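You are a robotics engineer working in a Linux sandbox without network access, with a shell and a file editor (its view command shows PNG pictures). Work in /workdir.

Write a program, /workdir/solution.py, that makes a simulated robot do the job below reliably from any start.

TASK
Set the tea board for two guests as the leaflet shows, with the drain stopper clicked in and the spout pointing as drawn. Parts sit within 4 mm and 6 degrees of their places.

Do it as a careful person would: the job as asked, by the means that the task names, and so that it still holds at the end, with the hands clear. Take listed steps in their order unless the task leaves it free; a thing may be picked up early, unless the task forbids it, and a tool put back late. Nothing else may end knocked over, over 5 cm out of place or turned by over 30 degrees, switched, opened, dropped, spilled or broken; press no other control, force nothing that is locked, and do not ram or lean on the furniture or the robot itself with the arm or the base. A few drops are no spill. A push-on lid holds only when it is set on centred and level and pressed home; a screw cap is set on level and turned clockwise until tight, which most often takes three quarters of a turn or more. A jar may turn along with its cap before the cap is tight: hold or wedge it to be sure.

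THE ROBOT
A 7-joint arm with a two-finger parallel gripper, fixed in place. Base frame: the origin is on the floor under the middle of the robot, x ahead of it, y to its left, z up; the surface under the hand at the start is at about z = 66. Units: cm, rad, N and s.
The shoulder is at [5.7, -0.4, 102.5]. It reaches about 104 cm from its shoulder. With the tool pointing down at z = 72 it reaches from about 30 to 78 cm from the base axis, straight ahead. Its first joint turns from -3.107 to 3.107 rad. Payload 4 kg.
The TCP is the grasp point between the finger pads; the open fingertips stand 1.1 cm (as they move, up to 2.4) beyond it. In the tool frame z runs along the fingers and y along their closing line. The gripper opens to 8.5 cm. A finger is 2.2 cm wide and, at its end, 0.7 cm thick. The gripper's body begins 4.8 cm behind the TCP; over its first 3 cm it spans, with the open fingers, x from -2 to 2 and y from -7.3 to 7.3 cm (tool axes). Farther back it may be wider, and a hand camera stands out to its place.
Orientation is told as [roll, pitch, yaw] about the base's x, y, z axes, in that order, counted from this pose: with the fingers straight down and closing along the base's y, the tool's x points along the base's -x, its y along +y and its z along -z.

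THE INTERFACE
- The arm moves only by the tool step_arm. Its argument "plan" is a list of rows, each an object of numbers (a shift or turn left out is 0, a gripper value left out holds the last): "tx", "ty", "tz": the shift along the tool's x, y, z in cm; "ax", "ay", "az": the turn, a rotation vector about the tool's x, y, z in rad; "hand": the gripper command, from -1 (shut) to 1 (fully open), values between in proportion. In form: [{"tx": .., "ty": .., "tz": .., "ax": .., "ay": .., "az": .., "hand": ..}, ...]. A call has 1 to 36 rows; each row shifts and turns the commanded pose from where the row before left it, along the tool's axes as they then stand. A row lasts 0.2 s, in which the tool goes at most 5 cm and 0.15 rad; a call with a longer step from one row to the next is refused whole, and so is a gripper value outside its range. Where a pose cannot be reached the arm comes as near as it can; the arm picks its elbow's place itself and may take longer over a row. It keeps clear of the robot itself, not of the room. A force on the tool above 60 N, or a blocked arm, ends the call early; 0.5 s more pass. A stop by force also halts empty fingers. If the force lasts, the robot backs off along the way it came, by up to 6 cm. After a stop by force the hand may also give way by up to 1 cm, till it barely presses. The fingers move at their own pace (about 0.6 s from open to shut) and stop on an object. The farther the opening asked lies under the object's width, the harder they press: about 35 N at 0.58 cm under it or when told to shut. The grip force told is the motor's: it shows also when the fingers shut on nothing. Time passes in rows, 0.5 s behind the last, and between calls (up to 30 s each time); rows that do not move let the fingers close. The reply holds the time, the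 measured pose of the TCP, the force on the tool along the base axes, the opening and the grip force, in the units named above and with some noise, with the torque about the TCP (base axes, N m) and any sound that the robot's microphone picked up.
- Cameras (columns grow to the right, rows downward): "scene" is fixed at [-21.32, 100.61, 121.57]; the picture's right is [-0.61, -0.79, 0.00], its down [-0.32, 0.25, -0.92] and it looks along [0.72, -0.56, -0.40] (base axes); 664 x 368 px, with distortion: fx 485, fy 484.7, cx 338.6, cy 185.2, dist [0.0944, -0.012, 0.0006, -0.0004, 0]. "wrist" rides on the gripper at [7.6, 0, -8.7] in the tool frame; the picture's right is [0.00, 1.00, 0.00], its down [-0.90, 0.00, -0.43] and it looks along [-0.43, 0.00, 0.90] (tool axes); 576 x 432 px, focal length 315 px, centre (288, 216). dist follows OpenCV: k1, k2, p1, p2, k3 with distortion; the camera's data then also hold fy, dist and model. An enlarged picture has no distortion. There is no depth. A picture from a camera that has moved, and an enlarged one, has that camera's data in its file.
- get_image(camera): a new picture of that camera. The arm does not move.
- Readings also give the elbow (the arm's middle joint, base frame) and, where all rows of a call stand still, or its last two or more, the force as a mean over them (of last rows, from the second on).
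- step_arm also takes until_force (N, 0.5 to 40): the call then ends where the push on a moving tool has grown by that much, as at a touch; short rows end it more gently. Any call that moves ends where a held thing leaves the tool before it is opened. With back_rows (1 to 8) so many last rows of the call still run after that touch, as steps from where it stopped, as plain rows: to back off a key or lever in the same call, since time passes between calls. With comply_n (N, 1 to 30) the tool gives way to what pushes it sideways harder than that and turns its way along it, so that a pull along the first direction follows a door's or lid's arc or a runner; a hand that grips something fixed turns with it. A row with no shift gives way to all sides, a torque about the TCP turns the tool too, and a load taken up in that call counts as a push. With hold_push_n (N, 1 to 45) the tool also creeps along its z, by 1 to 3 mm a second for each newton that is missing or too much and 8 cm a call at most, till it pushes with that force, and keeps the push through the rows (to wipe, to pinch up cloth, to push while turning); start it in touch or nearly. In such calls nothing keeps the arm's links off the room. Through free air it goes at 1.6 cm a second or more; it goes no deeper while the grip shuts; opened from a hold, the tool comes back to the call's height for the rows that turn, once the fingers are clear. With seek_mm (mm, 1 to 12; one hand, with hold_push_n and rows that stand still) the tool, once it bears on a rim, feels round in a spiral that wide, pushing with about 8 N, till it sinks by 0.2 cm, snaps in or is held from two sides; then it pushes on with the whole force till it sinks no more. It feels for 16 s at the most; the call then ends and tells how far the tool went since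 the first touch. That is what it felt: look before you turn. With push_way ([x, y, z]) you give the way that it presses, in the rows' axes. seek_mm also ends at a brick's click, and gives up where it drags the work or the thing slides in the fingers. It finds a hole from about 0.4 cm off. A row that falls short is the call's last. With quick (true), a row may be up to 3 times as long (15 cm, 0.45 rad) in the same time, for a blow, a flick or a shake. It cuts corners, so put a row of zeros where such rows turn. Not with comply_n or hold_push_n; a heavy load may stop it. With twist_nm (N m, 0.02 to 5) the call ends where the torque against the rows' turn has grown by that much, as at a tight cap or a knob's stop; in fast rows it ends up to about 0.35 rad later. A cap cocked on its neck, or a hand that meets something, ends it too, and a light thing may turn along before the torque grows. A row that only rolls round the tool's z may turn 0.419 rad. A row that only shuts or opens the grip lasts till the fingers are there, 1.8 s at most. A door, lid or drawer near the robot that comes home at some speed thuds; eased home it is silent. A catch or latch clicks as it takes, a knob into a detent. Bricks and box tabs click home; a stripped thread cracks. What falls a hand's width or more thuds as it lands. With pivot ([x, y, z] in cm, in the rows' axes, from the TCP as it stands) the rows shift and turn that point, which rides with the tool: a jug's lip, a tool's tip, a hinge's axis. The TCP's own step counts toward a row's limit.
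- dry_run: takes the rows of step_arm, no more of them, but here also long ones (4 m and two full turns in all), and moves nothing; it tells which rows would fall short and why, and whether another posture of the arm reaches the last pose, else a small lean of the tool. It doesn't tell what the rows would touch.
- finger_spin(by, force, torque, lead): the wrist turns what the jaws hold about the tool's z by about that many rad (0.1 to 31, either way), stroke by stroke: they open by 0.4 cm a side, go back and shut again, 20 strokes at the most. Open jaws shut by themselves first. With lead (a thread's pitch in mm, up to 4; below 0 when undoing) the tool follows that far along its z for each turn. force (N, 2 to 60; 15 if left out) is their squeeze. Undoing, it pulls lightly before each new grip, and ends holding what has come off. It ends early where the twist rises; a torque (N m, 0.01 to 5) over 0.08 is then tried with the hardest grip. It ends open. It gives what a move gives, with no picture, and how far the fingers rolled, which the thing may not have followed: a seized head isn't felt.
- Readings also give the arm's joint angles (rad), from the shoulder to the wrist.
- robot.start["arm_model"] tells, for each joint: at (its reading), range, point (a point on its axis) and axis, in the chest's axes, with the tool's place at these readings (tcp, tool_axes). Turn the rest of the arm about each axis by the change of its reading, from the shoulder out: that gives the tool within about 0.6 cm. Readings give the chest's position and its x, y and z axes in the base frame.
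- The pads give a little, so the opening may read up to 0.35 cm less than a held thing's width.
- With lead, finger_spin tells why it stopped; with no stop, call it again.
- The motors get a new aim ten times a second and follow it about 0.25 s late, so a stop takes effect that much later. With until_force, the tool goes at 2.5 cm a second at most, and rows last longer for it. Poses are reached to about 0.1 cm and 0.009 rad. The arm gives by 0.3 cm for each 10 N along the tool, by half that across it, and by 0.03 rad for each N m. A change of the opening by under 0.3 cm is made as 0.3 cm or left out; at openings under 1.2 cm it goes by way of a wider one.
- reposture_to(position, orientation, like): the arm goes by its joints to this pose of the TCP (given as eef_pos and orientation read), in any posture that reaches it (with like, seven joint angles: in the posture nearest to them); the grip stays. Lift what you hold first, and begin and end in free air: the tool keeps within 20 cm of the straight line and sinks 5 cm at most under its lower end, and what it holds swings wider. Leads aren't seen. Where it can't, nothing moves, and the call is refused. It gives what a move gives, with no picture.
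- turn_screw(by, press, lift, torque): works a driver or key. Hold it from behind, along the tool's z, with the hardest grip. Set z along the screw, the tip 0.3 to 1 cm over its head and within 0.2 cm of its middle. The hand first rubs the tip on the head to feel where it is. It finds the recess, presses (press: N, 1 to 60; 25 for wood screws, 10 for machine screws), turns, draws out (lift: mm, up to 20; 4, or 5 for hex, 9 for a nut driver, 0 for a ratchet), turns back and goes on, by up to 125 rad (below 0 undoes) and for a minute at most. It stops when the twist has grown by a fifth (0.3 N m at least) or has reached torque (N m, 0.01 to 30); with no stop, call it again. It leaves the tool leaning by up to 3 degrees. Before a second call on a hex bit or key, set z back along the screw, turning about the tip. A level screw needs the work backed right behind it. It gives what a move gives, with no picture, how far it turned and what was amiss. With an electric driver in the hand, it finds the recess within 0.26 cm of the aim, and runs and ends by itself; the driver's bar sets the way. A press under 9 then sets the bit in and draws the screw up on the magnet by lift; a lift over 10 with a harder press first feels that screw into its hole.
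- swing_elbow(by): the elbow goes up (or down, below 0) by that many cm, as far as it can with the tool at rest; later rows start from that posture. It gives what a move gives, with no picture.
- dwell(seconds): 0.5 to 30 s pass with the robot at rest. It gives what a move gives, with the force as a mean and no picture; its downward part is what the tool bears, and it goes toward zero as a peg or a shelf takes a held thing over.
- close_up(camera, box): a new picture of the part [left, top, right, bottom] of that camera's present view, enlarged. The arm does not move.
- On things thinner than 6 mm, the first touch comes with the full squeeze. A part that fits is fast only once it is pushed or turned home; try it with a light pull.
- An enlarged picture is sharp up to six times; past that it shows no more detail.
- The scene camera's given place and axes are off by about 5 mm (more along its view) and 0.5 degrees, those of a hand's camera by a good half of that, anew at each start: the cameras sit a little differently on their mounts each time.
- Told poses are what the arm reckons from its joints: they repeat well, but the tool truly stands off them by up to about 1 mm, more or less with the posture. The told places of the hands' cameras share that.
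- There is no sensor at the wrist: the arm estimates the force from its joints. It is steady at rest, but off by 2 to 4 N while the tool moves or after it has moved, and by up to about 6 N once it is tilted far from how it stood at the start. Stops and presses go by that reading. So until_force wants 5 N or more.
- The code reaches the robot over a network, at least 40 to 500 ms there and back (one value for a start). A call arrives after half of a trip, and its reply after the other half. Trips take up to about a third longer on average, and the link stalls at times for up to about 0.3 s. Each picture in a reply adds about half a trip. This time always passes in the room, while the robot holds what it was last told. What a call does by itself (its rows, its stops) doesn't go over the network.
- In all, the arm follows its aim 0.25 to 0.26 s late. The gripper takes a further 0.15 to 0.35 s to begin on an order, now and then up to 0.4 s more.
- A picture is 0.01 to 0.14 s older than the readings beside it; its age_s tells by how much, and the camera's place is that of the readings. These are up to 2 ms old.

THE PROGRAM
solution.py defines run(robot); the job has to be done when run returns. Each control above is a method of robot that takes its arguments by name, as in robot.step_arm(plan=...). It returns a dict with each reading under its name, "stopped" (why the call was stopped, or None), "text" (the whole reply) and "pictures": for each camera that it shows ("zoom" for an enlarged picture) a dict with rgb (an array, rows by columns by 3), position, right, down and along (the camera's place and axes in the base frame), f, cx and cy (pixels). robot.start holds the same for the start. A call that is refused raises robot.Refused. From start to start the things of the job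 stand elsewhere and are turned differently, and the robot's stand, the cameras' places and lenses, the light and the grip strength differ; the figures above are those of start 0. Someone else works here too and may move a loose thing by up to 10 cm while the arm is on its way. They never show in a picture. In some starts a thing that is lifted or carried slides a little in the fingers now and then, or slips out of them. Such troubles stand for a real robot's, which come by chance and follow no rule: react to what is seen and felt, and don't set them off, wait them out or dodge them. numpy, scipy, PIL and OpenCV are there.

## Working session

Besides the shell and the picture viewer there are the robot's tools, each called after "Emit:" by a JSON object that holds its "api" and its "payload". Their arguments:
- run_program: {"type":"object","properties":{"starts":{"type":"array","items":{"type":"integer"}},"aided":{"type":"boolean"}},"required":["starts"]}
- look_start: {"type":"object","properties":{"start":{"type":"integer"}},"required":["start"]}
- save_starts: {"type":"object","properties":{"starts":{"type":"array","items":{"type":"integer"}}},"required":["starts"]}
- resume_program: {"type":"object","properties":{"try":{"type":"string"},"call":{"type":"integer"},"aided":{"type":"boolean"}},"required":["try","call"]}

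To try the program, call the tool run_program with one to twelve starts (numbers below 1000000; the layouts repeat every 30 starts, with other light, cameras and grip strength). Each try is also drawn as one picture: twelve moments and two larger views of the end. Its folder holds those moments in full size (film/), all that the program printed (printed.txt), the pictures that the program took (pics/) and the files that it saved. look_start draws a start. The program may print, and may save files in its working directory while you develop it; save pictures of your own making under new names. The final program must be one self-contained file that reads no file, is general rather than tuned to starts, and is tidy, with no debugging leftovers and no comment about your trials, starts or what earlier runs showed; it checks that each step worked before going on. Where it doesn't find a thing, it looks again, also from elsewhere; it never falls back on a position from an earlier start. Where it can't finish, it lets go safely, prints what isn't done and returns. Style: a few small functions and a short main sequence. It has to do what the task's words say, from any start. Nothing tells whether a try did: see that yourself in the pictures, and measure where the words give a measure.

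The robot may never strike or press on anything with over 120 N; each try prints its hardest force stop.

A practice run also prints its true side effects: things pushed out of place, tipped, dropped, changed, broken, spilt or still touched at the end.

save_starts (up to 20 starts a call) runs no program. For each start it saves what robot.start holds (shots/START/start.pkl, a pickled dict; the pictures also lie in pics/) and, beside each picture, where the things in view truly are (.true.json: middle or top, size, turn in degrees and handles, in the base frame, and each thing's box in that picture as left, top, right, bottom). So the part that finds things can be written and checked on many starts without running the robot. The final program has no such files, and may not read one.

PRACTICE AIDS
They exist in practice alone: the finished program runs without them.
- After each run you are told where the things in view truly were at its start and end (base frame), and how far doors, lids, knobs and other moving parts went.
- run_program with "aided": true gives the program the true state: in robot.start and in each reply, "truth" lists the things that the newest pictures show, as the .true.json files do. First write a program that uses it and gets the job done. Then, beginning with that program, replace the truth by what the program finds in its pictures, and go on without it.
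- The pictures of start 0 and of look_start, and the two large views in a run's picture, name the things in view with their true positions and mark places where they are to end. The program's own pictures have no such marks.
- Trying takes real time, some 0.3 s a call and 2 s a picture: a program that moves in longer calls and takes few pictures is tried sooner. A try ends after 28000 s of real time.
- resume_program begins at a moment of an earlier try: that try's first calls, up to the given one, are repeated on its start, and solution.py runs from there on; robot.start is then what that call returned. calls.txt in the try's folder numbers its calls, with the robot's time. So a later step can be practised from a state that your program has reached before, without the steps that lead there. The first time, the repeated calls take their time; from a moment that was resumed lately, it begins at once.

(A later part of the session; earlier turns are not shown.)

```bash
cd /workdir; tail -n 80 runs/017_start14/dev.txt | cut -c1-220; ls dev runs | head -120
```

```text
 521 #273     sits_right board ok ['0.99/0.2', '0.99/0.2'] moved [0. 0. 0.] err [0.15 0.02 0.  ] yaw -0.0 true tilt 0
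 521 #273     sits_right wide cup ok ['0.91/1.0', '0.91/1.0'] moved [ 0.05  0.03 -0.  ] err [0.15 0.02 0.02] yaw -0.0 true tilt 0
 521 #273     sits wide cup True 0.27
 525 #275     approach tall cup ok ['0.82/0.9', '0.82/0.9'] moved [-0.01 -0.01 -0.  ] err [ 0.16  0.06 -0.  ] yaw -0.0 true tilt 0
 525 #275 pick tall cup [44.16 44.76 66.  ] grip 0.0 tilt 0.15 cost 0.6 gap 1.8
 529 #278     pick_up tall cup ok ['0.91/0.9', '0.91/0.9'] moved [ 0.    0.01 -0.  ] err [ 0.16  0.08 -0.  ] yaw -0.0 true tilt 0
 539 #283     held tall cup ok ['0.82/0.6', '0.83/0.6', '0.86/0.5'] moved [-0.05 -0.01 -0.01] lean 0.4 err [0.1  0.02 0.05] yaw 0.0 true tilt 0 w 3.2
 539 #283     line_up coaster ok ['0.86/0.3', '0.86/0.3'] moved [0.05 0.03 0.  ] err [ 0.16 -0.03 -0.  ] yaw 0.2 true tilt 0
 545 #286     touch True [-0.04 -0.02 -0.03] [ 0.58  1.25 -0.73  0.77  0.7   1.17  0.15]
 552 #291     sits_right board ok ['0.94/0.4', '0.94/0.4'] moved [0.02 0.   0.  ] err [0.17 0.02 0.  ] yaw -0.0 true tilt 0
 552 #291     sits_right tall cup ok ['0.98/0.9', '0.98/0.9'] moved [ 0.04  0.02 -0.  ] err [ 0.17 -0.02  0.02] yaw -0.0 true tilt 0
 552 #291     sits tall cup True 0.02
 555 #293     approach tall cup ok ['0.92/0.9', '0.92/0.9'] moved [ 0.01 -0.   -0.  ] err [0.14 0.05 0.  ] yaw -0.0 true tilt 0
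 555 #293 pick tall cup [41.14 54.25 66.  ] grip 0.0 tilt 0.00 cost 0.5 gap 1.8
 558 #296     pick_up tall cup ok ['0.88/1.0', '0.88/1.0'] moved [-0.02  0.01 -0.  ] err [ 0.12  0.06 -0.  ] yaw -0.0 true tilt 0
 569 #301     held tall cup ok ['0.90/0.6', '0.91/0.6', '0.91/0.6'] moved [ 0.02 -0.04  0.02] lean 0.2 err [ 0.15 -0.02 -0.04] yaw -0.0 true tilt 0 w 3.32
 569 #301     line_up coaster ok ['0.91/0.4', '0.91/0.4'] moved [ 0.   -0.01  0.  ] err [0.17 0.   0.  ] yaw -0.4 true tilt 0
 575 #304     touch True [ 0.03  0.03 -0.03] [ 0.36  1.11 -0.7   1.12  0.69  1.14  0.16]
 581 #309     sits_right board ok ['0.96/0.3', '0.96/0.3'] moved [-0.03  0.02  0.  ] err [0.14 0.04 0.01] yaw -0.1 true tilt 0
 581 #309     sits_right tall cup ok ['0.96/0.9', '0.96/0.9'] moved [ 0.01  0.02 -0.  ] err [0.1  0.07 0.03] yaw -0.0 true tilt 0
 581 #309     sits tall cup True 0.16
 588 #315 FINAL ['coaster', 'wide cup', 'tall cup'] [('stop', 0.0, 0.07), ('grat', 0.92, 0.29), ('grat', 0.91, 0.29), ('teap', 0.75, 0.07), ('tort', 0.84, 0.15), ('pitc', 0.0, 0.24), ('lid', 0.82, 0.35), ('siev', 0.75, 0
 588 #315 TRUE stopper 0.00/0.05/0/0 grate 0.14/0.05/0/0 grate 0.14/0.05/0/0 teapot 0.02/0.00/0/0 tortoise 0.05/0.00/0/0 pitcher 0.10/0.00/0/0 lid 0.10/0.00/0/0 sieve 0.00/0.00/0/0 coaster 0.20/0.00/0/0 coaster 0.20/0.00
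 593 #317     approach coaster ok ['0.92/0.4', '0.93/0.4'] moved [-0.37 -0.01  0.  ] err [0.15 0.04 0.01] yaw -0.3 true tilt 0
 593 #318     sits_right board ok ['0.87/0.2', '0.87/0.2'] moved [0. 0. 0.] err [0.13 0.04 0.01] yaw -0.1 true tilt 0
 593 #318     sits_right coaster ok ['0.80/0.4', '0.81/0.4'] moved [ 0.01 -0.01  0.  ] err [0.16 0.02 0.01] yaw -0.3 true tilt 0
 593 #318     sits coaster False 0.45
 593 #318 pick coaster [55.06 34.92 71.51] grip 4.0 tilt -0.30 cost 16.9 gap 1.1
 597 #321     pick_up coaster ok ['0.62/0.4', '0.64/0.4'] moved [-0.02  0.17 -0.01] err [0.14 0.2  0.  ] yaw -0.4 true tilt 0
 614 #327     held coaster MISSED ['0.33/0.7', '0.38/0.6', '0.40/0.6'] moved [0. 0. 0.] lean 0.5 err [ 0.12 -0.35  0.09] yaw -0.3 true tilt 0 w 5.4
 614 #327 PRINT the coaster cannot be made out in the hand
 639 #336     approach coaster ok ['0.73/0.4', '0.73/0.4'] moved [ 0.13 -0.1   0.  ] err [0.06 0.   0.01] yaw -0.4 true tilt 0
 639 #336 pick coaster [55.16 35.   71.51] grip 4.0 tilt -0.30 cost 13.9 gap 1.8
 642 #339     pick_up coaster ok ['0.66/0.4', '0.65/0.4'] moved [-0.01  0.16 -0.  ] err [0.05 0.16 0.  ] yaw -0.2 true tilt 0
 659 #345     held coaster MISSED ['0.34/0.7', '0.40/0.7', '0.31/0.7'] moved [0. 0. 0.] lean 0.4 err [ 0.2  -0.28  0.07] yaw -0.2 true tilt 1 w 5.4
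 659 #345 PRINT the coaster cannot be made out in the hand
 684 #354     approach coaster ok ['0.72/0.4', '0.73/0.4'] moved [ 0.12 -0.16  0.  ] err [0.07 0.1  0.01] yaw -0.3 true tilt 0
 684 #354 pick coaster [55.27 35.   71.51] grip 4.0 tilt -0.30 cost 13.6 gap 1.8
 688 #357     pick_up coaster ok ['0.67/0.4', '0.73/0.5'] moved [-0.    0.19 -0.01] err [0.06 0.29 0.  ] yaw -0.6 true tilt 0
 695 #362     held coaster MISSED ['0.35/0.6', '0.36/0.6', '0.35/0.6'] moved [0. 0. 0.] lean 0.1 err [0.12 0.19 0.02] yaw -0.0 true tilt 0 w 5.4
 695 #362 PRINT the coaster cannot be made out in the hand
 710 #370     approach coaster ok ['0.73/0.4', '0.71/0.4'] moved [ 0.11 -0.22  0.01] err [0.08 0.07 0.01] yaw -0.3 true tilt 0
 710 #370 pick coaster [55.38 34.97 71.51] grip 4.0 tilt -0.30 cost 13.3 gap 1.8
 714 #373     pick_up coaster ok ['0.75/0.4', '0.76/0.4'] moved [-0.01 -0.07 -0.  ] err [ 0.06 -0.    0.01] yaw -0.5 true tilt 0
 720 #378     held coaster MISSED ['0.35/0.6', '0.33/0.6', '0.30/0.6'] moved [0. 0. 0.] lean 0.1 err [ 0.07  0.01 -0.02] yaw -0.0 true tilt 0 w 5.4
 720 #378 PRINT the coaster cannot be made out in the hand
 740 #386     approach coaster ok ['0.80/0.4', '0.80/0.4'] moved [ 0.12 -0.07 -0.  ] err [0.18 0.02 0.01] yaw 0.2 true tilt 0
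 740 #386 pick coaster [55.48 34.82 71.51] grip 4.0 tilt -0.30 cost 13.5 gap 1.8
 744 #389     pick_up coaster ok ['0.80/0.3', '0.80/0.3'] moved [ 0.02 -0.    0.  ] err [0.2  0.02 0.01] yaw 0.4 true tilt 0
 761 #395     held coaster ok ['0.42/0.6', '0.43/0.6', '0.34/0.7'] moved [ 0.01 -0.02 -0.03] lean 0.4 err [ 0.06  0.03 -0.01] yaw 0.2 true tilt 0 w 5.4
 761 #395     line_up board ok ['0.91/0.1', '0.92/0.1'] moved [0. 0. 0.] err [0.13 0.04 0.01] yaw -0.1 true tilt 0
 767 #398     touch True [ 0.09 -0.04 -0.04] [ 0.52  1.25 -0.62  0.89  0.8   1.43  0.48]
 773 #403     sits_right board ok ['0.87/0.2', '0.87/0.2'] moved [0. 0. 0.] err [0.13 0.04 0.01] yaw -0.1 true tilt 0
 773 #403     sits_right coaster ok ['0.75/0.4', '0.68/0.5'] moved [0.03 0.05 0.  ] err [ 0.15 -0.04  0.01] yaw -0.1 true tilt 0
 773 #403     sits coaster True 0.32
 775 #405     approach wide cup MISSED ['0.21/1.0', '0.17/1.0', '0.18/1.0'] moved [0. 0. 0.] err [ 0.16 -5.16  0.03] yaw 0.0 true tilt 0
 775 #405 PRINT the wide cup is not where it was
 778 #406 SEARCH wide cup [55.16 32.24 72.43]
 783 #412     sighted wide cup [(0.22, 39.5, 35.8, 72.4, 0), (0.19, 39.2, 24.9, 66.0, 0), (0.16, 31.4, 25.1, 66.0, 0)]
 792 #418     sighted wide cup [(0.28, 16.5, 64.6, 68.2, 0), (0.26, 14.5, 65.5, 66.0, 0), (0.25, 19.6, 63.1, 71.5, 0)]
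 831 #446     sighted wide cup [(0.29, -14.8, 80.7, 66.0, 0), (0.29, -13.5, 80.2, 68.2, 0), (0.29, -22.6, 91.5, 71.5, 0)]
 831 #446 PRINT the wide cup was not found
 848 #449     approach wide cup MISSED ['0.10/1.0', '0.18/1.0', '0.19/1.0'] moved [0. 0. 0.] err [ 0.16 -5.16  0.03] yaw 0.0 true tilt 0
 848 #449 PRINT the wide cup is not where it was
 850 #450 SEARCH wide cup [55.16 32.24 72.43]
 856 #456     sighted wide cup [(0.22, 40.2, 26.1, 68.2, 0), (0.21, 39.3, 24.9, 66.0, 0), (0.17, 27.8, 29.3, 66.0, 0)]
 864 #462     sighted wide cup [(0.31, 16.6, 64.4, 68.2, 0), (0.29, 19.7, 62.9, 71.5, 0), (0.28, 14.6, 65.4, 66.0, 0)]
 906 #490     sighted wide cup [(0.31, -13.6, 80.0, 68.2, 0), (0.3, -11.8, 79.4, 71.5, 0), (0.29, -5.5, 20.5, 72.4, 0)]
 906 #490 PRINT the wide cup was not found
 926 #493     approach wide cup MISSED ['0.14/1.0', '0.16/1.0', '0.22/1.0'] moved [0. 0. 0.] err [ 0.16 -5.16  0.03] yaw 0.0 true tilt 0
 926 #493 PRINT the wide cup is not where it was
 928 #494 SEARCH wide cup [55.16 32.24 72.43]
 934 #500     sighted wide cup [(0.22, 40.2, 26.3, 68.2, 0), (0.21, 39.5, 35.8, 72.4, 0), (0.2, 39.2, 24.9, 66.0, 0)]
 943 #506     sighted wide cup [(0.33, 8.9, 68.0, 66.0, 0), (0.28, 16.8, 64.4, 68.2, 0), (0.27, 19.8, 63.0, 71.5, 0)]
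 984 #534     sighted wide cup [(0.32, -14.9, 80.6, 66.0, 0), (0.32, -13.5, 80.2, 68.2, 0), (0.3, -11.7, 79.5, 71.5, 0)]
 984 #534 PRINT the wide cup was not found
1005 #537     approach wide cup MISSED ['0.15/1.0', '0.15/1.0', '0.20/1.0'] moved [0. 0. 0.] err [ 0.16 -5.16  0.03] yaw 0.0 true tilt 0
1005 #537 PRINT the wide cup is not where it was
1005 #537 PRINT the wide cup could not be set in its place
1005 #537 PRINT not done: wide cup, tall cup
dev:
build.sh
ds.py
ed.py
exp1.py
logs.py
logshim.py
m_board.py
m_board2.py
m_plan.py
m_side.py
meas.py
mo.py
phys.py
show.py
t_bias.py
t_det.py
t_ev.py
t_find.py
t_fit.py
t_lay.py
t_log.py
t_par.py
t_par2.py
t_plan.py
t_rel.py
t_rz.py
truthshim.py

runs:
002_start1
003_start0
004_start0
005_start0
006_start0
007_start0
008_start0
009_start0
009_start1
009_start2
009_start3
009_start4
009_start5
009_start6
009_start7
009_start8
009_start9
010_start1
010_start2
010_start3
010_start6
011_start1
012_start1
013_start0
013_start2
013_start3
013_start6
014_start0
014_start17
014_start6
014_start9
015_start0
015_start17
015_start6
015_start9
016_start1
016_start10
016_start11
016_start3
016_start4
016_start5
016_start7
016_start8
017_start12
017_start13
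017_start14
017_start15
017_start16
017_start18
017_start19
017_start2
```

```bash
cd /workdir; for d in runs/015_* runs/016_* runs/017_*; do echo == $d; grep -E "FINAL|TRUE" $d/dev.txt | head -2 | cut -c1-520; done
```

```text
== runs/015_start0
== runs/015_start17
== runs/015_start6
== runs/015_start9
== runs/016_start1
 522 #295 FINAL ['pitcher', 'coaster'] [('grat', 0.88, 0.3), ('grat', 0.88, 0.5), ('teap', 0.73, 0.7), ('tort', 0.77, 1.1), ('pitc', 0.0, 0.2), ('lid', 0.82, 0.3), ('siev', 0.69, 0.5), ('coas', 0.65, 0.6), ('coas', 0.0, 0.7), ('wide', 0.85, 0.2), ('wide', 0.78, 0.3), ('tall', 0.89, 0.3), ('tall', 0.81, 0.2)]
 522 #295 TRUE stopper 0.00/0.05/0/0 grate 0.14/0.05/0/0 grate 0.14/0.05/0/0 teapot 0.21/0.00/0/0 tortoise 0.36/0.00/0/0 pitcher 0.00/0.00/0/0 lid 0.14/0.20/0/0 sieve 0.14/0.00/0/0 coaster 0.10/0.00/1/0 coaster 0.14/0.00/1/0 wide cup 0.10/0.02/0/0 wide cup 0.20/0.02/0/0 tall cup 0.22/0.02/0/0 tall cup 0.22/0.02/0/0
== runs/016_start10
 548 #314 FINAL ['pitcher', 'coaster'] [('grat', 0.92, 0.3), ('grat', 0.91, 0.5), ('teap', 0.79, 0.9), ('tort', 0.79, 0.8), ('pitc', 0.0, 0.9), ('lid', 0.87, 0.5), ('siev', 0.82, 0.2), ('coas', 0.68, 1.0), ('coas', 0.0, 0.2), ('wide', 0.86, 0.5), ('wide', 0.83, 0.2), ('tall', 0.9, 0.2), ('tall', 0.86, 0.2)]
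 548 #314 TRUE stopper 0.00/0.05/0/0 grate 0.14/0.05/0/0 grate 0.14/0.05/0/0 teapot 0.21/0.00/0/0 tortoise 0.18/0.00/0/0 pitcher 0.22/0.00/0/0 lid 0.22/0.20/0/0 sieve 0.22/0.00/0/0 coaster 0.20/0.00/0/0 coaster 0.00/0.00/0/0 wide cup 0.14/0.02/0/0 wide cup 0.10/0.02/0/0 tall cup 0.20/0.02/0/0 tall cup 0.10/0.02/0/0
== runs/016_start11
 581 #324 FINAL ['pitcher', 'coaster', 'coaster'] [('grat', 0.85, 0.5), ('grat', 0.83, 0.4), ('teap', 0.72, 0.7), ('tort', 0.75, 0.8), ('pitc', 0.0, 0.3), ('lid', 0.84, 0.2), ('siev', 0.76, 0.4), ('coas', 0.0, 0.5), ('coas', 0.0, 0.3), ('wide', 0.83, 0.6), ('wide', 0.77, 0.6), ('tall', 0.88, 0.5), ('tall', 0.81, 0.1)]
 581 #324 TRUE stopper 0.00/0.05/0/0 grate 0.14/0.05/0/0 grate 0.10/0.05/0/0 teapot 0.21/0.00/0/0 tortoise 0.25/0.00/0/0 pitcher 0.14/0.00/0/0 lid 0.14/0.20/0/0 sieve 0.14/0.00/0/0 coaster 0.22/0.00/0/0 coaster 0.20/0.00/0/0 wide cup 0.20/0.02/0/0 wide cup 0.22/0.02/0/0 tall cup 0.22/0.02/0/0 tall cup 0.22/0.02/0/0
== runs/016_start3
 510 #306 FINAL ['pitcher', 'coaster'] [('grat', 0.88, 0.5), ('grat', 0.87, 0.5), ('teap', 0.76, 0.2), ('tort', 0.78, 0.7), ('pitc', 0.0, 0.5), ('lid', 0.86, 0.3), ('siev', 0.79, 0.5), ('coas', 0.66, 0.7), ('coas', 0.0, 0.1), ('wide', 0.87, 0.1), ('wide', 0.82, 0.5), ('tall', 0.9, 0.2), ('tall', 0.84, 0.4)]
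 510 #306 TRUE stopper 0.00/0.05/0/0 grate 0.14/0.05/0/0 grate 0.14/0.05/0/0 teapot 0.08/0.00/0/0 tortoise 0.18/0.00/0/0 pitcher 0.10/0.00/0/0 lid 0.00/0.20/0/0 sieve 0.20/0.00/0/0 coaster 0.20/0.00/0/0 coaster 0.00/0.00/0/0 wide cup 0.22/0.02/0/0 wide cup 0.14/0.02/0/0 tall cup 0.20/0.02/0/0 tall cup 0.10/0.02/0/0
== runs/016_start4
 479 #295 FINAL ['pitcher', 'coaster'] [('grat', 0.84, 0.5), ('grat', 0.87, 0.6), ('teap', 0.73, 0.5), ('tort', 0.78, 0.7), ('pitc', 0.0, 0.3), ('lid', 0.83, 0.1), ('siev', 0.64, 0.2), ('coas', 0.58, 0.5), ('coas', 0.0, 0.3), ('wide', 0.8, 0.4), ('wide', 0.68, 0.1), ('tall', 0.82, 0.2), ('tall', 0.74, 0.1)]
 479 #295 TRUE stopper 0.00/0.05/0/0 grate 0.14/0.05/0/0 grate 0.14/0.05/0/0 teapot 0.10/0.00/0/0 tortoise 0.15/0.00/0/0 pitcher 0.10/0.00/0/0 lid 0.10/0.20/0/0 sieve 0.10/0.00/0/0 coaster 0.10/0.00/0/0 coaster 0.00/0.00/1/0 wide cup 0.14/0.02/0/0 wide cup 0.10/0.02/0/0 tall cup 0.20/0.02/0/0 tall cup 0.14/0.02/0/0
== runs/016_start5
 478 #295 FINAL ['pitcher', 'coaster', 'coaster'] [('grat', 0.88, 0.5), ('grat', 0.84, 0.5), ('teap', 0.77, 0.8), ('tort', 0.77, 0.6), ('pitc', 0.0, 0.2), ('lid', 0.83, 0.7), ('siev', 0.68, 0.6), ('coas', 0.0, 0.5), ('coas', 0.0, 0.6), ('wide', 0.85, 0.2), ('wide', 0.79, 0.1), ('tall', 0.88, 0.6), ('tall', 0.8, 0.3)]
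 478 #295 TRUE stopper 0.00/0.05/0/0 grate 0.14/0.05/0/0 grate 0.14/0.05/0/0 teapot 0.21/0.00/0/0 tortoise 0.25/0.00/0/0 pitcher 0.10/0.00/0/0 lid 0.20/0.20/0/0 sieve 0.14/0.00/0/0 coaster 0.14/0.00/0/0 coaster 0.10/0.00/0/0 wide cup 0.22/0.02/0/0 wide cup 0.10/0.02/0/0 tall cup 0.22/0.02/0/0 tall cup 0.22/0.02/0/0
== runs/016_start7
 543 #293 FINAL ['pitcher', 'coaster'] [('grat', 0.87, 0.3), ('grat', 0.9, 0.5), ('teap', 0.78, 0.5), ('tort', 0.78, 1.3), ('pitc', 0.0, 0.6), ('lid', 0.79, 0.6), ('siev', 0.7, 0.7), ('coas', 0.68, 0.9), ('coas', 0.0, 0.6), ('wide', 0.8, 0.4), ('wide', 0.76, 0.1), ('tall', 0.87, 0.2), ('tall', 0.77, 0.1)]
 543 #293 TRUE stopper 0.00/0.05/0/0 grate 0.10/0.05/0/0 grate 0.14/0.05/0/0 teapot 0.10/0.00/0/0 tortoise 0.27/0.00/0/0 pitcher 0.00/0.00/0/0 lid 0.10/0.20/0/0 sieve 0.10/0.00/0/0 coaster 0.20/0.00/0/0 coaster 0.14/0.00/0/0 wide cup 0.20/0.02/0/0 wide cup 0.10/0.02/0/0 tall cup 0.20/0.02/0/0 tall cup 0.22/0.02/0/0
== runs/016_start8
 592 #293 FINAL ['pitcher', 'coaster'] [('grat', 0.92, 0.5), ('grat', 0.91, 0.4), ('teap', 0.81, 0.3), ('tort', 0.78, 0.8), ('pitc', 0.0, 0.1), ('lid', 0.86, 0.6), ('siev', 0.88, 0.4), ('coas', 0.75, 0.4), ('coas', 0.0, 0.6), ('wide', 0.87, 0.2), ('wide', 0.83, 0.3), ('tall', 0.92, 0.3), ('tall', 0.88, 0.6)]
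 592 #293 TRUE stopper 0.00/0.05/0/0 grate 0.14/0.05/0/0 grate 0.14/0.05/0/0 teapot 0.08/0.00/0/0 tortoise 0.25/0.00/0/0 pitcher 0.00/0.00/0/0 lid 0.10/0.20/0/0 sieve 0.14/0.00/0/0 coaster 0.10/0.00/0/0 coaster 0.14/0.00/0/0 wide cup 0.14/0.02/0/0 wide cup 0.14/0.02/0/0 tall cup 0.00/0.02/0/0 tall cup 0.28/0.02/0/0
== runs/017_start12
 548 #317 FINAL [] [('stop', 0.0, 0.12), ('grat', 0.89, 0.29), ('grat', 0.9, 0.27), ('teap', 0.75, 0.51), ('tort', 0.83, 0.27), ('pitc', 0.0, 0.49), ('lid', 0.88, 0.43), ('siev', 0.75, 0.13), ('coas', 0.69, 0.48), ('coas', 0.0, 0.03), ('wide', 0.86, 0.03), ('wide', 0.89, 0.19), ('tall', 0.94, 0.22), ('tall', 0.86, 0.28)]
 548 #317 TRUE stopper 0.00/0.05/0/0 grate 0.14/0.05/0/0 grate 0.14/0.05/0/0 teapot 0.22/0.00/0/0 tortoise 0.19/0.00/0/0 pitcher 0.22/0.00/0/0 lid 0.32/0.00/0/0 sieve 0.22/0.00/0/0 coaster 0.22/0.00/0/0 coaster 0.00/0.00/0/0 wide cup 0.22/0.02/0/0 wide cup 0.10/0.02/0/0 tall cup 0.22/0.02/0/0 tall cup 0.14/0.02/0/0
== runs/017_start13
 513 #294 FINAL [] [('stop', 0.0, 0.11), ('grat', 0.91, 0.26), ('grat', 0.87, 0.33), ('teap', 0.79, 0.2), ('tort', 0.81, 0.12), ('pitc', 0.0, 0.13), ('lid', 0.91, 0.04), ('siev', 0.86, 0.21), ('coas', 0.78, 0.37), ('coas', 0.0, 0.44), ('wide', 0.91, 0.16), ('wide', 0.85, 0.17), ('tall', 0.94, 0.29), ('tall', 0.88, 0.34)]
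 513 #294 TRUE stopper 0.00/0.05/0/0 grate 0.14/0.05/0/0 grate 0.14/0.05/0/0 teapot 0.02/0.00/0/0 tortoise 0.11/0.00/0/0 pitcher 0.00/0.00/0/0 lid 0.10/0.00/0/0 sieve 0.10/0.00/0/0 coaster 0.20/0.00/0/0 coaster 0.14/0.00/0/0 wide cup 0.22/0.02/0/0 wide cup 0.14/0.02/0/0 tall cup 0.32/0.02/0/0 tall cup 0.36/0.02/0/0
== runs/017_start14
 588 #315 FINAL ['coaster', 'wide cup', 'tall cup'] [('stop', 0.0, 0.07), ('grat', 0.92, 0.29), ('grat', 0.91, 0.29), ('teap', 0.75, 0.07), ('tort', 0.84, 0.15), ('pitc', 0.0, 0.24), ('lid', 0.82, 0.35), ('siev', 0.75, 0.13), ('coas', 0.74, 0.48), ('coas', 0.57, 1.09), ('wide', 0.88, 0.13), ('wide', 0.85, 0.85), ('tall', 0.94, 0.13), ('tall', 0.89, 0.85)]
 588 #315 TRUE stopper 0.00/0.05/0/0 grate 0.14/0.05/0/0 grate 0.14/0.05/0/0 teapot 0.02/0.00/0/0 tortoise 0.05/0.00/0/0 pitcher 0.10/0.00/0/0 lid 0.10/0.00/0/0 sieve 0.00/0.00/0/0 coaster 0.20/0.00/0/0 coaster 0.20/0.00/0/0 wide cup 0.20/0.02/0/0 wide cup 0.30/0.02/0/0 tall cup 0.20/0.02/0/0 tall cup 0.22/0.02/0/0
== runs/017_start15
 672 #376 FINAL [] [('stop', 0.0, 0.07), ('grat', 0.87, 0.24), ('grat', 0.8, 0.26), ('teap', 0.75, 0.59), ('tort', 0.72, 0.32), ('pitc', 0.0, 0.3), ('lid', 0.84, 0.28), ('siev', 0.81, 0.34), ('coas', 0.0, 0.46), ('coas', 0.0, 0.31), ('wide', 0.88, 0.16), ('wide', 0.82, 0.13), ('tall', 0.91, 0.21), ('tall', 0.89, 0.34)]
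 672 #376 TRUE stopper 0.00/0.05/0/0 grate 0.14/0.05/0/0 grate 0.14/0.05/0/0 teapot 0.27/0.00/0/0 tortoise 0.18/0.00/0/0 pitcher 0.20/0.00/0/0 lid 0.14/0.00/0/0 sieve 0.22/0.00/0/0 coaster 0.20/0.00/0/0 coaster 0.14/0.00/0/0 wide cup 0.22/0.02/0/0 wide cup 0.14/0.02/0/0 tall cup 0.22/0.02/0/0 tall cup 0.20/0.02/0/0
== runs/017_start16
 560 #297 FINAL [] [('stop', 0.0, 0.04), ('grat', 0.81, 0.26), ('grat', 0.86, 0.32), ('teap', 0.81, 0.41), ('tort', 0.8, 0.37), ('pitc', 0.0, 0.05), ('lid', 0.91, 0.08), ('siev', 0.8, 0.08), ('coas', 0.73, 0.37), ('coas', 0.0, 0.29), ('wide', 0.92, 0.06), ('wide', 0.88, 0.06), ('tall', 0.93, 0.09), ('tall', 0.92, 0.11)]
 560 #297 TRUE stopper 0.00/0.05/0/0 grate 0.14/0.05/0/0 grate 0.14/0.05/0/0 teapot 0.21/0.00/0/0 tortoise 0.21/0.00/0/0 pitcher 0.10/0.00/0/0 lid 0.14/0.00/0/0 sieve 0.10/0.00/0/0 coaster 0.22/0.00/0/0 coaster 0.10/0.00/1/0 wide cup 0.14/0.02/0/0 wide cup 0.14/0.02/0/0 tall cup 0.14/0.02/0/0 tall cup 0.10/0.02/0/0
== runs/017_start18
 654 #314 FINAL [] [('stop', 0.0, 0.19), ('grat', 0.89, 0.21), ('grat', 0.88, 0.3), ('teap', 0.71, 0.24), ('tort', 0.81, 0.25), ('pitc', 0.0, 0.44), ('lid', 0.84, 0.18), ('siev', 0.86, 0.31), ('coas', 0.67, 0.34), ('coas', 0.0, 0.47), ('wide', 0.86, 0.12), ('wide', 0.82, 0.05), ('tall', 0.91, 0.15), ('tall', 0.89, 0.12)]
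 654 #314 TRUE stopper 0.00/0.05/0/0 grate 0.14/0.05/0/0 grate 0.14/0.05/0/0 teapot 0.12/0.00/0/0 tortoise 0.12/0.00/0/0 pitcher 0.22/0.00/0/0 lid 0.20/0.00/0/0 sieve 0.32/0.00/0/0 coaster 0.20/0.00/0/0 coaster 0.20/0.00/0/0 wide cup 0.22/0.02/0/0 wide cup 0.20/0.02/0/0 tall cup 0.10/0.02/0/0 tall cup 0.20/0.02/0/0
== runs/017_start19
 707 #356 FINAL [] [('stop', 0.0, 0.05), ('grat', 0.92, 0.28), ('grat', 0.91, 0.33), ('teap', 0.64, 0.58), ('tort', 0.7, 0.1), ('pitc', 0.0, 0.08), ('lid', 0.76, 0.39), ('siev', 0.76, 0.14), ('coas', 0.56, 0.21), ('coas', 0.0, 0.47), ('wide', 0.83, 0.07), ('wide', 0.76, 0.05), ('tall', 0.9, 0.22), ('tall', 0.92, 0.22)]
 707 #356 TRUE stopper 0.12/0.05/0/0 grate 0.12/0.05/0/0 grate 0.11/0.05/0/0 teapot 0.15/0.00/0/0 tortoise 0.16/0.00/0/0 pitcher 0.08/0.00/0/0 lid 0.28/0.00/0/0 sieve 0.08/0.00/0/0 coaster 0.09/0.00/0/0 coaster 0.16/0.00/0/0 wide cup 0.15/0.02/0/0 wide cup 0.21/0.02/0/0 tall cup 0.13/0.02/0/0 tall cup 0.19/0.02/0/0
== runs/017_start2
 606 #358 FINAL [] [('stop', 0.0, 0.1), ('grat', 0.84, 0.25), ('grat', 0.85, 0.3), ('teap', 0.75, 0.48), ('tort', 0.79, 0.15), ('pitc', 0.0, 0.23), ('lid', 0.86, 0.24), ('siev', 0.77, 0.16), ('coas', 0.59, 0.32), ('coas', 0.0, 0.34), ('wide', 0.9, 0.22), ('wide', 0.86, 0.22), ('tall', 0.92, 0.24), ('tall', 0.87, 0.2)]
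 606 #358 TRUE stopper 0.00/0.05/0/0 grate 0.14/0.05/0/0 grate 0.14/0.05/0/0 teapot 0.21/0.00/0/0 tortoise 0.05/0.00/0/0 pitcher 0.00/0.00/0/0 lid 0.22/0.00/0/0 sieve 0.10/0.00/0/0 coaster 0.14/0.00/0/0 coaster 0.20/0.00/0/0 wide cup 0.28/0.02/0/0 wide cup 0.10/0.02/0/0 tall cup 0.22/0.02/0/0 tall cup 0.10/0.02/0/0
```

```bash
cd /workdir; for d in runs/017_start2 runs/017_start14 runs/017_start15 runs/017_start19; do echo == $d; grep -E "teapot" $d/dev.txt | grep -v -E "FINAL|TRUE|sighted" | cut -c1-200; done
```

```text
== runs/017_start2
 197 #91     approach teapot ok ['0.87/1.0', '0.88/1.0', '0.68/1.0'] moved [ 0.1  -0.05 -0.  ] err [-0.02 -0.08  0.  ] yaw -0.4 true tilt 0
 197 #91 pick teapot [50.89  8.14 66.  ] grip 0.0 tilt 0.00 cost 0.5 gap 1.8
 200 #94     pick_up teapot ok ['0.69/1.0', '0.69/1.0', '0.57/1.0'] moved [-0.02 -0.06  0.01] err [-0.04 -0.14  0.01] yaw -0.5 true tilt 0
 212 #99     held teapot ok ['0.45/0.8', '0.60/0.8', '0.65/0.8'] moved [0.2  0.1  0.22] lean 1.1 err [0.18 0.1  0.22] yaw -0.5 true tilt 0 w 5.92
 223 #107     sits_right teapot ok ['0.80/1.0', '0.80/1.0', '0.63/1.0'] moved [-0.17 -0.19  0.  ] err [-0.01 -0.03  0.02] yaw -0.8 true tilt 0
 223 #107     sits teapot False 0.74
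 223 #107 PRINT the teapot does not sit right
 226 #110     approach teapot ok ['0.80/1.0', '0.80/1.0', '0.66/1.0'] moved [-0.01 -0.04 -0.  ] err [-0.02 -0.06  0.02] yaw -0.7 true tilt 0
 226 #111     sits_right teapot ok ['0.81/1.0', '0.82/1.0', '0.64/1.0'] moved [ 0.03  0.01 -0.  ] err [-0.03 -0.08  0.02] yaw -0.7 true tilt 0
 226 #111     sits teapot False 0.77
 226 #111 pick teapot [60.58 39.14 71.52] grip 0.0 tilt 0.00 cost 0.4 gap 1.8
 229 #114     pick_up teapot ok ['0.78/1.0', '0.78/1.0', '0.64/1.0'] moved [-0.02  0.02  0.  ] err [-0.05 -0.05  0.02] yaw -0.6 true tilt 0
 237 #119     held teapot ok ['0.45/0.8', '0.70/0.8', '0.69/0.8'] moved [0.22 0.17 0.17] lean 1.5 err [0.09 0.11 0.25] yaw -0.6 true tilt 0 w 5.88
 246 #126     held teapot ok ['0.64/0.8', '0.65/0.8', '0.65/0.8'] moved [-0.    0.01  0.02] lean 0.3 err [0.15 0.1  0.35] yaw -0.6 true tilt 1 w 5.88
 255 #133     held teapot ok ['0.67/0.8', '0.67/0.8', '0.67/0.8'] moved [-0.   -0.   -0.02] lean 0.1 err [0.11 0.08 0.41] yaw -1.2 true tilt 2 w 5.88
 266 #141     sits_right teapot ok ['0.78/1.0', '0.78/1.0', '0.59/1.0'] moved [-0.15 -0.2   0.  ] err [-0.03 -0.08  0.02] yaw -0.6 true tilt 0
 266 #141     sits teapot False 0.59
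 266 #141 PRINT the teapot does not sit right
 269 #144     approach teapot ok ['0.77/1.0', '0.78/1.0', '0.67/1.0'] moved [-0.   -0.02 -0.  ] err [-0.04 -0.09  0.02] yaw -0.6 true tilt 0
 269 #145     sits_right teapot ok ['0.77/1.0', '0.77/1.0', '0.61/1.0'] moved [ 0.01  0.   -0.  ] err [-0.03 -0.09  0.02] yaw -0.5 true tilt 0
 269 #145     sits teapot False 0.60
 269 #145 pick teapot [60.58 39.23 71.52] grip 0.0 tilt 0.00 cost 0.4 gap 1.8
 272 #148     pick_up teapot ok ['0.77/1.0', '0.77/1.0', '0.64/1.0'] moved [-0. -0.  0.] err [-0.03 -0.1   0.02] yaw -0.6 true tilt 0
 280 #153     held teapot ok ['0.44/0.8', '0.65/0.8', '0.59/0.7'] moved [0.2  0.15 0.21] lean 1.3 err [0.1  0.11 0.26] yaw -0.7 true tilt 0 w 5.88
 289 #160     held teapot ok ['0.64/0.8', '0.65/0.8', '0.65/0.8'] moved [ 0.01 -0.04 -0.01] lean 0.5 err [0.11 0.02 0.37] yaw -0.7 true tilt 1 w 5.88
 300 #168     sits_right teapot ok ['0.73/1.0', '0.74/1.0', '0.60/1.0'] moved [-0.18 -0.12  0.  ] err [-0.02 -0.04  0.02] yaw -0.7 true tilt 0
 300 #168     sits teapot True 0.54
 383 #215     line_up teapot ok ['0.79/0.5', '0.80/0.5', '0.71/0.5'] moved [0.06 0.   0.  ] err [ 0.   -0.01  0.03] yaw 0.4 true tilt 0
 384 #217     line_up teapot ok ['0.82/0.5', '0.83/0.5', '0.74/0.5'] moved [-0.01 -0.03  0.  ] err [-0.   -0.04  0.03] yaw 0.3 true tilt 0
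== runs/017_start14
 212 #92     approach teapot ok ['0.89/1.0', '0.89/1.0', '0.82/1.0'] moved [ 0.03 -0.06 -0.  ] err [0.13 0.05 0.  ] yaw 0.1 true tilt 0
 212 #92 pick teapot [56.52 16.57 66.  ] grip 0.0 tilt 0.30 cost 1.3 gap 1.8
 216 #95     pick_up teapot ok ['0.87/1.0', '0.87/1.0', '0.65/1.0'] moved [-0.06 -0.02 -0.  ] err [ 0.07  0.03 -0.  ] yaw -0.4 true tilt 0
 228 #100     held teapot ok ['0.78/0.9', '0.80/0.9', '0.77/0.9'] moved [-0.01  0.02  0.03] lean 0.6 err [0.15 0.07 0.05] yaw -0.1 true tilt 0 w 6.0
 241 #108     sits_right teapot ok ['0.85/1.0', '0.86/1.0', '0.76/1.0'] moved [-0.09 -0.16  0.  ] err [ 0.15  0.1  -0.01] yaw 0.2 true tilt 0
 241 #108     sits teapot False 0.87
 241 #108 PRINT the teapot does not sit right
 244 #111     approach teapot ok ['0.82/1.0', '0.82/1.0', '0.73/1.0'] moved [-0.01 -0.02 -0.  ] err [ 0.14  0.08 -0.01] yaw 0.4 true tilt 0
 244 #112     sits_right teapot ok ['0.82/1.0', '0.78/1.0', '0.75/1.0'] moved [ 0.01  0.02 -0.  ] err [ 0.14  0.08 -0.01] yaw 0.4 true tilt 0
 244 #112     sits teapot False 0.90
 244 #112 pick teapot [65.85 49.4  71.49] grip 0.0 tilt 0.30 cost 0.8 gap 1.8
 248 #115     pick_up teapot ok ['0.80/1.0', '0.80/1.0', '0.67/1.0'] moved [-0.03 -0.01  0.  ] err [ 0.11  0.07 -0.01] yaw 0.3 true tilt 0
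 256 #120     held teapot ok ['0.72/0.8', '0.73/0.8', '0.74/0.8'] moved [-0.01  0.01  0.04] lean 0.6 err [0.19 0.   0.05] yaw -0.2 true tilt 0 w 5.88
 268 #128     sits_right teapot ok ['0.85/1.0', '0.85/1.0', '0.73/1.0'] moved [-0.08 -0.01 -0.  ] err [ 0.13  0.03 -0.01] yaw -0.4 true tilt 0
 268 #128     sits teapot True 0.07
 351 #174     line_up teapot ok ['0.86/0.4', '0.85/0.4', '0.69/0.4'] moved [-0.05 -0.05  0.  ] err [ 0.1 -0.  -0. ] yaw -0.4 true tilt 0
== runs/017_start15
 214 #92     approach teapot ok ['0.83/1.0', '0.83/1.0', '0.69/1.0'] moved [ 0.04 -0.06  0.  ] err [-0.02 -0.07  0.  ] yaw -0.7 true tilt 0
 214 #92 pick teapot [46.99  3.25 66.  ] grip 0.0 tilt 0.00 cost 0.5 gap 1.8
 217 #95     pick_up teapot ok ['0.62/1.0', '0.62/1.0', '0.50/1.0'] moved [-0.02 -0.06  0.01] err [-0.04 -0.13  0.01] yaw -0.1 true tilt 0
 230 #100     held teapot ok ['0.46/0.8', '0.54/0.8', '0.54/0.7'] moved [0.21 0.11 0.19] lean 1.5 err [0.2  0.12 0.23] yaw -0.1 true tilt 0 w 5.88
 242 #108     sits_right teapot ok ['0.76/1.0', '0.77/1.0', '0.58/1.0'] moved [-0.17 -0.06  0.  ] err [ 0.05 -0.03  0.05] yaw 0.2 true tilt 0
 242 #108     sits teapot False 0.59
 242 #108 PRINT the teapot does not sit right
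 246 #111     approach teapot ok ['0.80/1.0', '0.80/1.0', '0.63/1.0'] moved [-0.01 -0.02  0.  ] err [ 0.03 -0.05  0.05] yaw 0.2 true tilt 0
 246 #112     sits_right teapot ok ['0.79/1.0', '0.79/1.0', '0.60/1.0'] moved [ 0.03  0.01 -0.  ] err [ 0.04 -0.05  0.06] yaw 0.2 true tilt 0
 246 #112     sits teapot False 0.57
 246 #112 pick teapot [55.53 34.37 71.56] grip 0.0 tilt 0.00 cost 0.4 gap 1.8
 250 #115     pick_up teapot ok ['0.73/1.0', '0.73/1.0', '0.61/1.0'] moved [-0.    0.02  0.  ] err [ 0.04 -0.03  0.06] yaw 0.4 true tilt 0
 258 #120     held teapot ok ['0.43/0.8', '0.61/0.8', '0.49/0.7'] moved [0.22 0.15 0.12] lean 1.1 err [0.24 0.08 0.16] yaw -0.8 true tilt 0 w 5.88
 269 #128     sits_right teapot ok ['0.80/1.0', '0.80/1.0', '0.62/1.0'] moved [-0.16 -0.18  0.  ] err [ 0.09 -0.    0.05] yaw -0.4 true tilt 0
 269 #128     sits teapot False 0.53
 269 #128 PRINT the teapot does not sit right
 273 #131     approach teapot ok ['0.78/1.0', '0.78/1.0', '0.66/1.0'] moved [-0.02 -0.02 -0.  ] err [ 0.07 -0.02  0.05] yaw -0.5 true tilt 0
 273 #132     sits_right teapot ok ['0.77/1.0', '0.77/1.0', '0.58/1.0'] moved [ 0.01 -0.01 -0.  ] err [ 0.07 -0.01  0.05] yaw -0.4 true tilt 0
 273 #132     sits teapot False 0.59
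 273 #132 pick teapot [55.58 34.31 71.55] grip 0.0 tilt 0.00 cost 0.4 gap 1.8
 277 #135     pick_up teapot ok ['0.75/1.0', '0.75/1.0', '0.58/1.0'] moved [ 0. -0.  0.] err [ 0.08 -0.01  0.06] yaw -0.5 true tilt 0
 285 #140     held teapot ok ['0.44/0.8', '0.64/0.8', '0.72/0.7'] moved [0.31 0.24 0.57] lean 0.8 err [0.37 0.28 0.68] yaw 2.0 true tilt 0 w 5.88
 294 #147     held teapot ok ['0.64/0.8', '0.65/0.8', '0.66/0.8'] moved [-0.01  0.01 -0.02] lean 0.1 err [0.33 0.27 0.67] yaw 1.6 true tilt 0 w 5.88
 304 #154     held teapot ok ['0.70/0.7', '0.70/0.7', '0.70/0.7'] moved [-0.03 -0.03  0.01] lean 0.3 err [0.32 0.28 0.69] yaw 2.0 true tilt 1 w 5.88
 316 #163     sits_right teapot ok ['0.78/1.0', '0.78/1.0', '0.64/1.0'] moved [-0.3  -0.23  0.  ] err [ 0.06 -0.04  0.05] yaw -0.1 true tilt 0
 316 #163     sits teapot False 0.83
 316 #163 PRINT the teapot does not sit right
 320 #166     approach teapot ok ['0.79/1.0', '0.79/1.0', '0.61/1.0'] moved [ 0.01  0.01 -0.  ] err [ 0.07 -0.03  0.05] yaw -0.2 true tilt 0
 320 #167     sits_right teapot ok ['0.78/1.0', '0.78/1.0', '0.59/1.0'] moved [-0.01 -0.03  0.  ] err [ 0.07 -0.05  0.06] yaw -0.3 true tilt 0
 320 #167     sits teapot False 0.88
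 320 #167 pick teapot [55.47 34.27 71.56] grip 0.0 tilt 0.00 cost 0.4 gap 1.8
 324 #170     pick_up teapot ok ['0.72/1.0', '0.72/1.0', '0.61/1.0'] moved [0.02 0.   0.  ] err [ 0.08 -0.04  0.06] yaw -0.0 true tilt 0
 332 #175     held teapot ok ['0.46/0.8', '0.46/0.8', '0.58/0.8'] moved [0.18 0.11 0.23] lean 1.4 err [0.2  0.13 0.27] yaw -0.8 true tilt 0 w 5.88
 342 #182     held teapot ok ['0.59/0.8', '0.59/0.8', '0.60/0.8'] moved [ 0.02 -0.02 -0.04] lean 0.3 err [0.18 0.12 0.39] yaw -0.7 true tilt 2 w 5.88
 353 #190     sits_right teapot ok ['0.76/1.0', '0.76/1.0', '0.60/1.0'] moved [-0.2  -0.12  0.  ] err [0.06 0.01 0.05] yaw -0.4 true tilt 0
 353 #190     sits teapot True 0.61
 438 #236     line_up teapot ok ['0.73/0.7', '0.72/0.6', '0.61/0.7'] moved [ 0.06 -0.   -0.  ] err [0.06 0.05 0.07] yaw -0.4 true tilt 0
== runs/017_start19
 220 #91     approach teapot ok ['0.75/1.0', '0.75/1.0', '0.62/1.0'] moved [-0.07  0.02  0.  ] err [ 0.07 -0.   -0.  ] yaw 0.4 true tilt 0
 220 #91 pick teapot [47.97 12.02 66.  ] grip 0.0 tilt 0.00 cost 0.9 gap 1.8
 224 #94     pick_up teapot ok ['0.57/1.0', '0.58/1.0', '0.50/1.0'] moved [0.   0.01 0.  ] err [ 0.08  0.   -0.  ] yaw 1.2 true tilt 0
 244 #100     held teapot ok ['0.52/0.8', '0.61/0.8', '0.44/0.8'] moved [0.08 0.19 0.21] lean 1.8 err [0.02 0.26 0.26] yaw 0.6 true tilt 0 w 5.83
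 255 #107     held teapot ok ['0.65/0.8', '0.65/0.8', '0.64/0.8'] moved [0.02 0.03 0.02] lean 0.1 err [-0.01  0.16  0.39] yaw 0.2 true tilt 2 w 5.83
 265 #114     held teapot ok ['0.64/0.8', '0.62/0.8', '0.62/0.8'] moved [-0.07  0.01 -0.02] lean 0.4 err [0.02 0.15 0.38] yaw 0.4 true tilt 1 w 5.83
 279 #123     sits_right teapot ok ['0.70/1.0', '0.71/1.0', '0.65/1.0'] moved [ 0.08 -0.28  0.  ] err [ 0.12 -0.01 -0.02] yaw 0.9 true tilt 0
 279 #123     sits teapot False 0.92
 279 #123 PRINT the teapot does not sit right
 286 #126     approach teapot ok ['0.70/1.0', '0.71/1.0', '0.59/1.0'] moved [ 0.01  0.01 -0.  ] err [ 0.13  0.   -0.03] yaw 0.6 true tilt 0
 286 #127     sits_right teapot ok ['0.74/1.0', '0.73/1.0', '0.61/1.0'] moved [ 0.02  0.   -0.  ] err [ 0.14  0.   -0.03] yaw 0.3 true tilt 0
 286 #127     sits teapot False 0.92
 286 #127 pick teapot [51.55 30.28 71.47] grip 0.0 tilt 0.00 cost 0.4 gap 1.8
 290 #130     pick_up teapot ok ['0.76/1.0', '0.76/1.0', '0.58/1.0'] moved [-0.02  0.01  0.  ] err [ 0.13  0.01 -0.03] yaw 0.5 true tilt 0
 299 #135     held teapot ok ['0.44/0.6', '0.55/0.6', '0.47/0.6'] moved [ 0.24 -0.01  0.19] lean 1.2 err [0.3  0.11 0.2 ] yaw 0.1 true tilt 0 w 5.89
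 311 #143     sits_right teapot ok ['0.73/1.0', '0.74/1.0', '0.61/1.0'] moved [-0.18 -0.07  0.  ] err [ 0.08 -0.06 -0.03] yaw 0.6 true tilt 0
 311 #143     sits teapot False 0.52
 311 #143 PRINT the teapot does not sit right
 315 #146     approach teapot ok ['0.76/1.0', '0.76/1.0', '0.60/1.0'] moved [ 0.02 -0.01 -0.  ] err [ 0.1  -0.07 -0.03] yaw 0.3 true tilt 0
 315 #147     sits_right teapot ok ['0.75/1.0', '0.74/1.0', '0.62/1.0'] moved [ 0. -0. -0.] err [ 0.11 -0.07 -0.03] yaw 0.5 true tilt 0
 315 #147     sits teapot False 0.48
 315 #147 pick teapot [51.21 30.51 71.47] grip 0.0 tilt 0.00 cost 0.4 gap 1.8
 319 #150     pick_up teapot ok ['0.67/1.0', '0.67/1.0', '0.58/1.0'] moved [-0.06  0.01  0.  ] err [ 0.05 -0.07 -0.03] yaw 0.4 true tilt 0
 328 #155     held teapot ok ['0.44/0.6', '0.62/0.7', '0.58/0.7'] moved [0.19 0.1  0.12] lean 1.4 err [0.18 0.17 0.13] yaw 0.1 true tilt 0 w 5.89
 341 #163     sits_right teapot ok ['0.72/1.0', '0.72/1.0', '0.63/1.0'] moved [-0.11 -0.13  0.  ] err [ 0.13 -0.04 -0.03] yaw 0.3 true tilt 0
 341 #163     sits teapot True 0.42
 436 #210     line_up teapot ok ['0.76/0.7', '0.76/0.7', '0.60/0.7'] moved [-0.01 -0.01  0.  ] err [ 0.13 -0.04 -0.01] yaw 0.2 true tilt 0
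 438 #212     line_up teapot ok ['0.76/0.6', '0.76/0.6', '0.61/0.6'] moved [ 0.05  0.01 -0.  ] err [ 0.18 -0.02 -0.01] yaw -1.1 true tilt 0
 440 #214     line_up teapot ok ['0.75/0.6', '0.75/0.6', '0.57/0.6'] moved [-0.05  0.02  0.  ] err [ 0.13 -0.01 -0.01] yaw 0.1 true tilt 0
```

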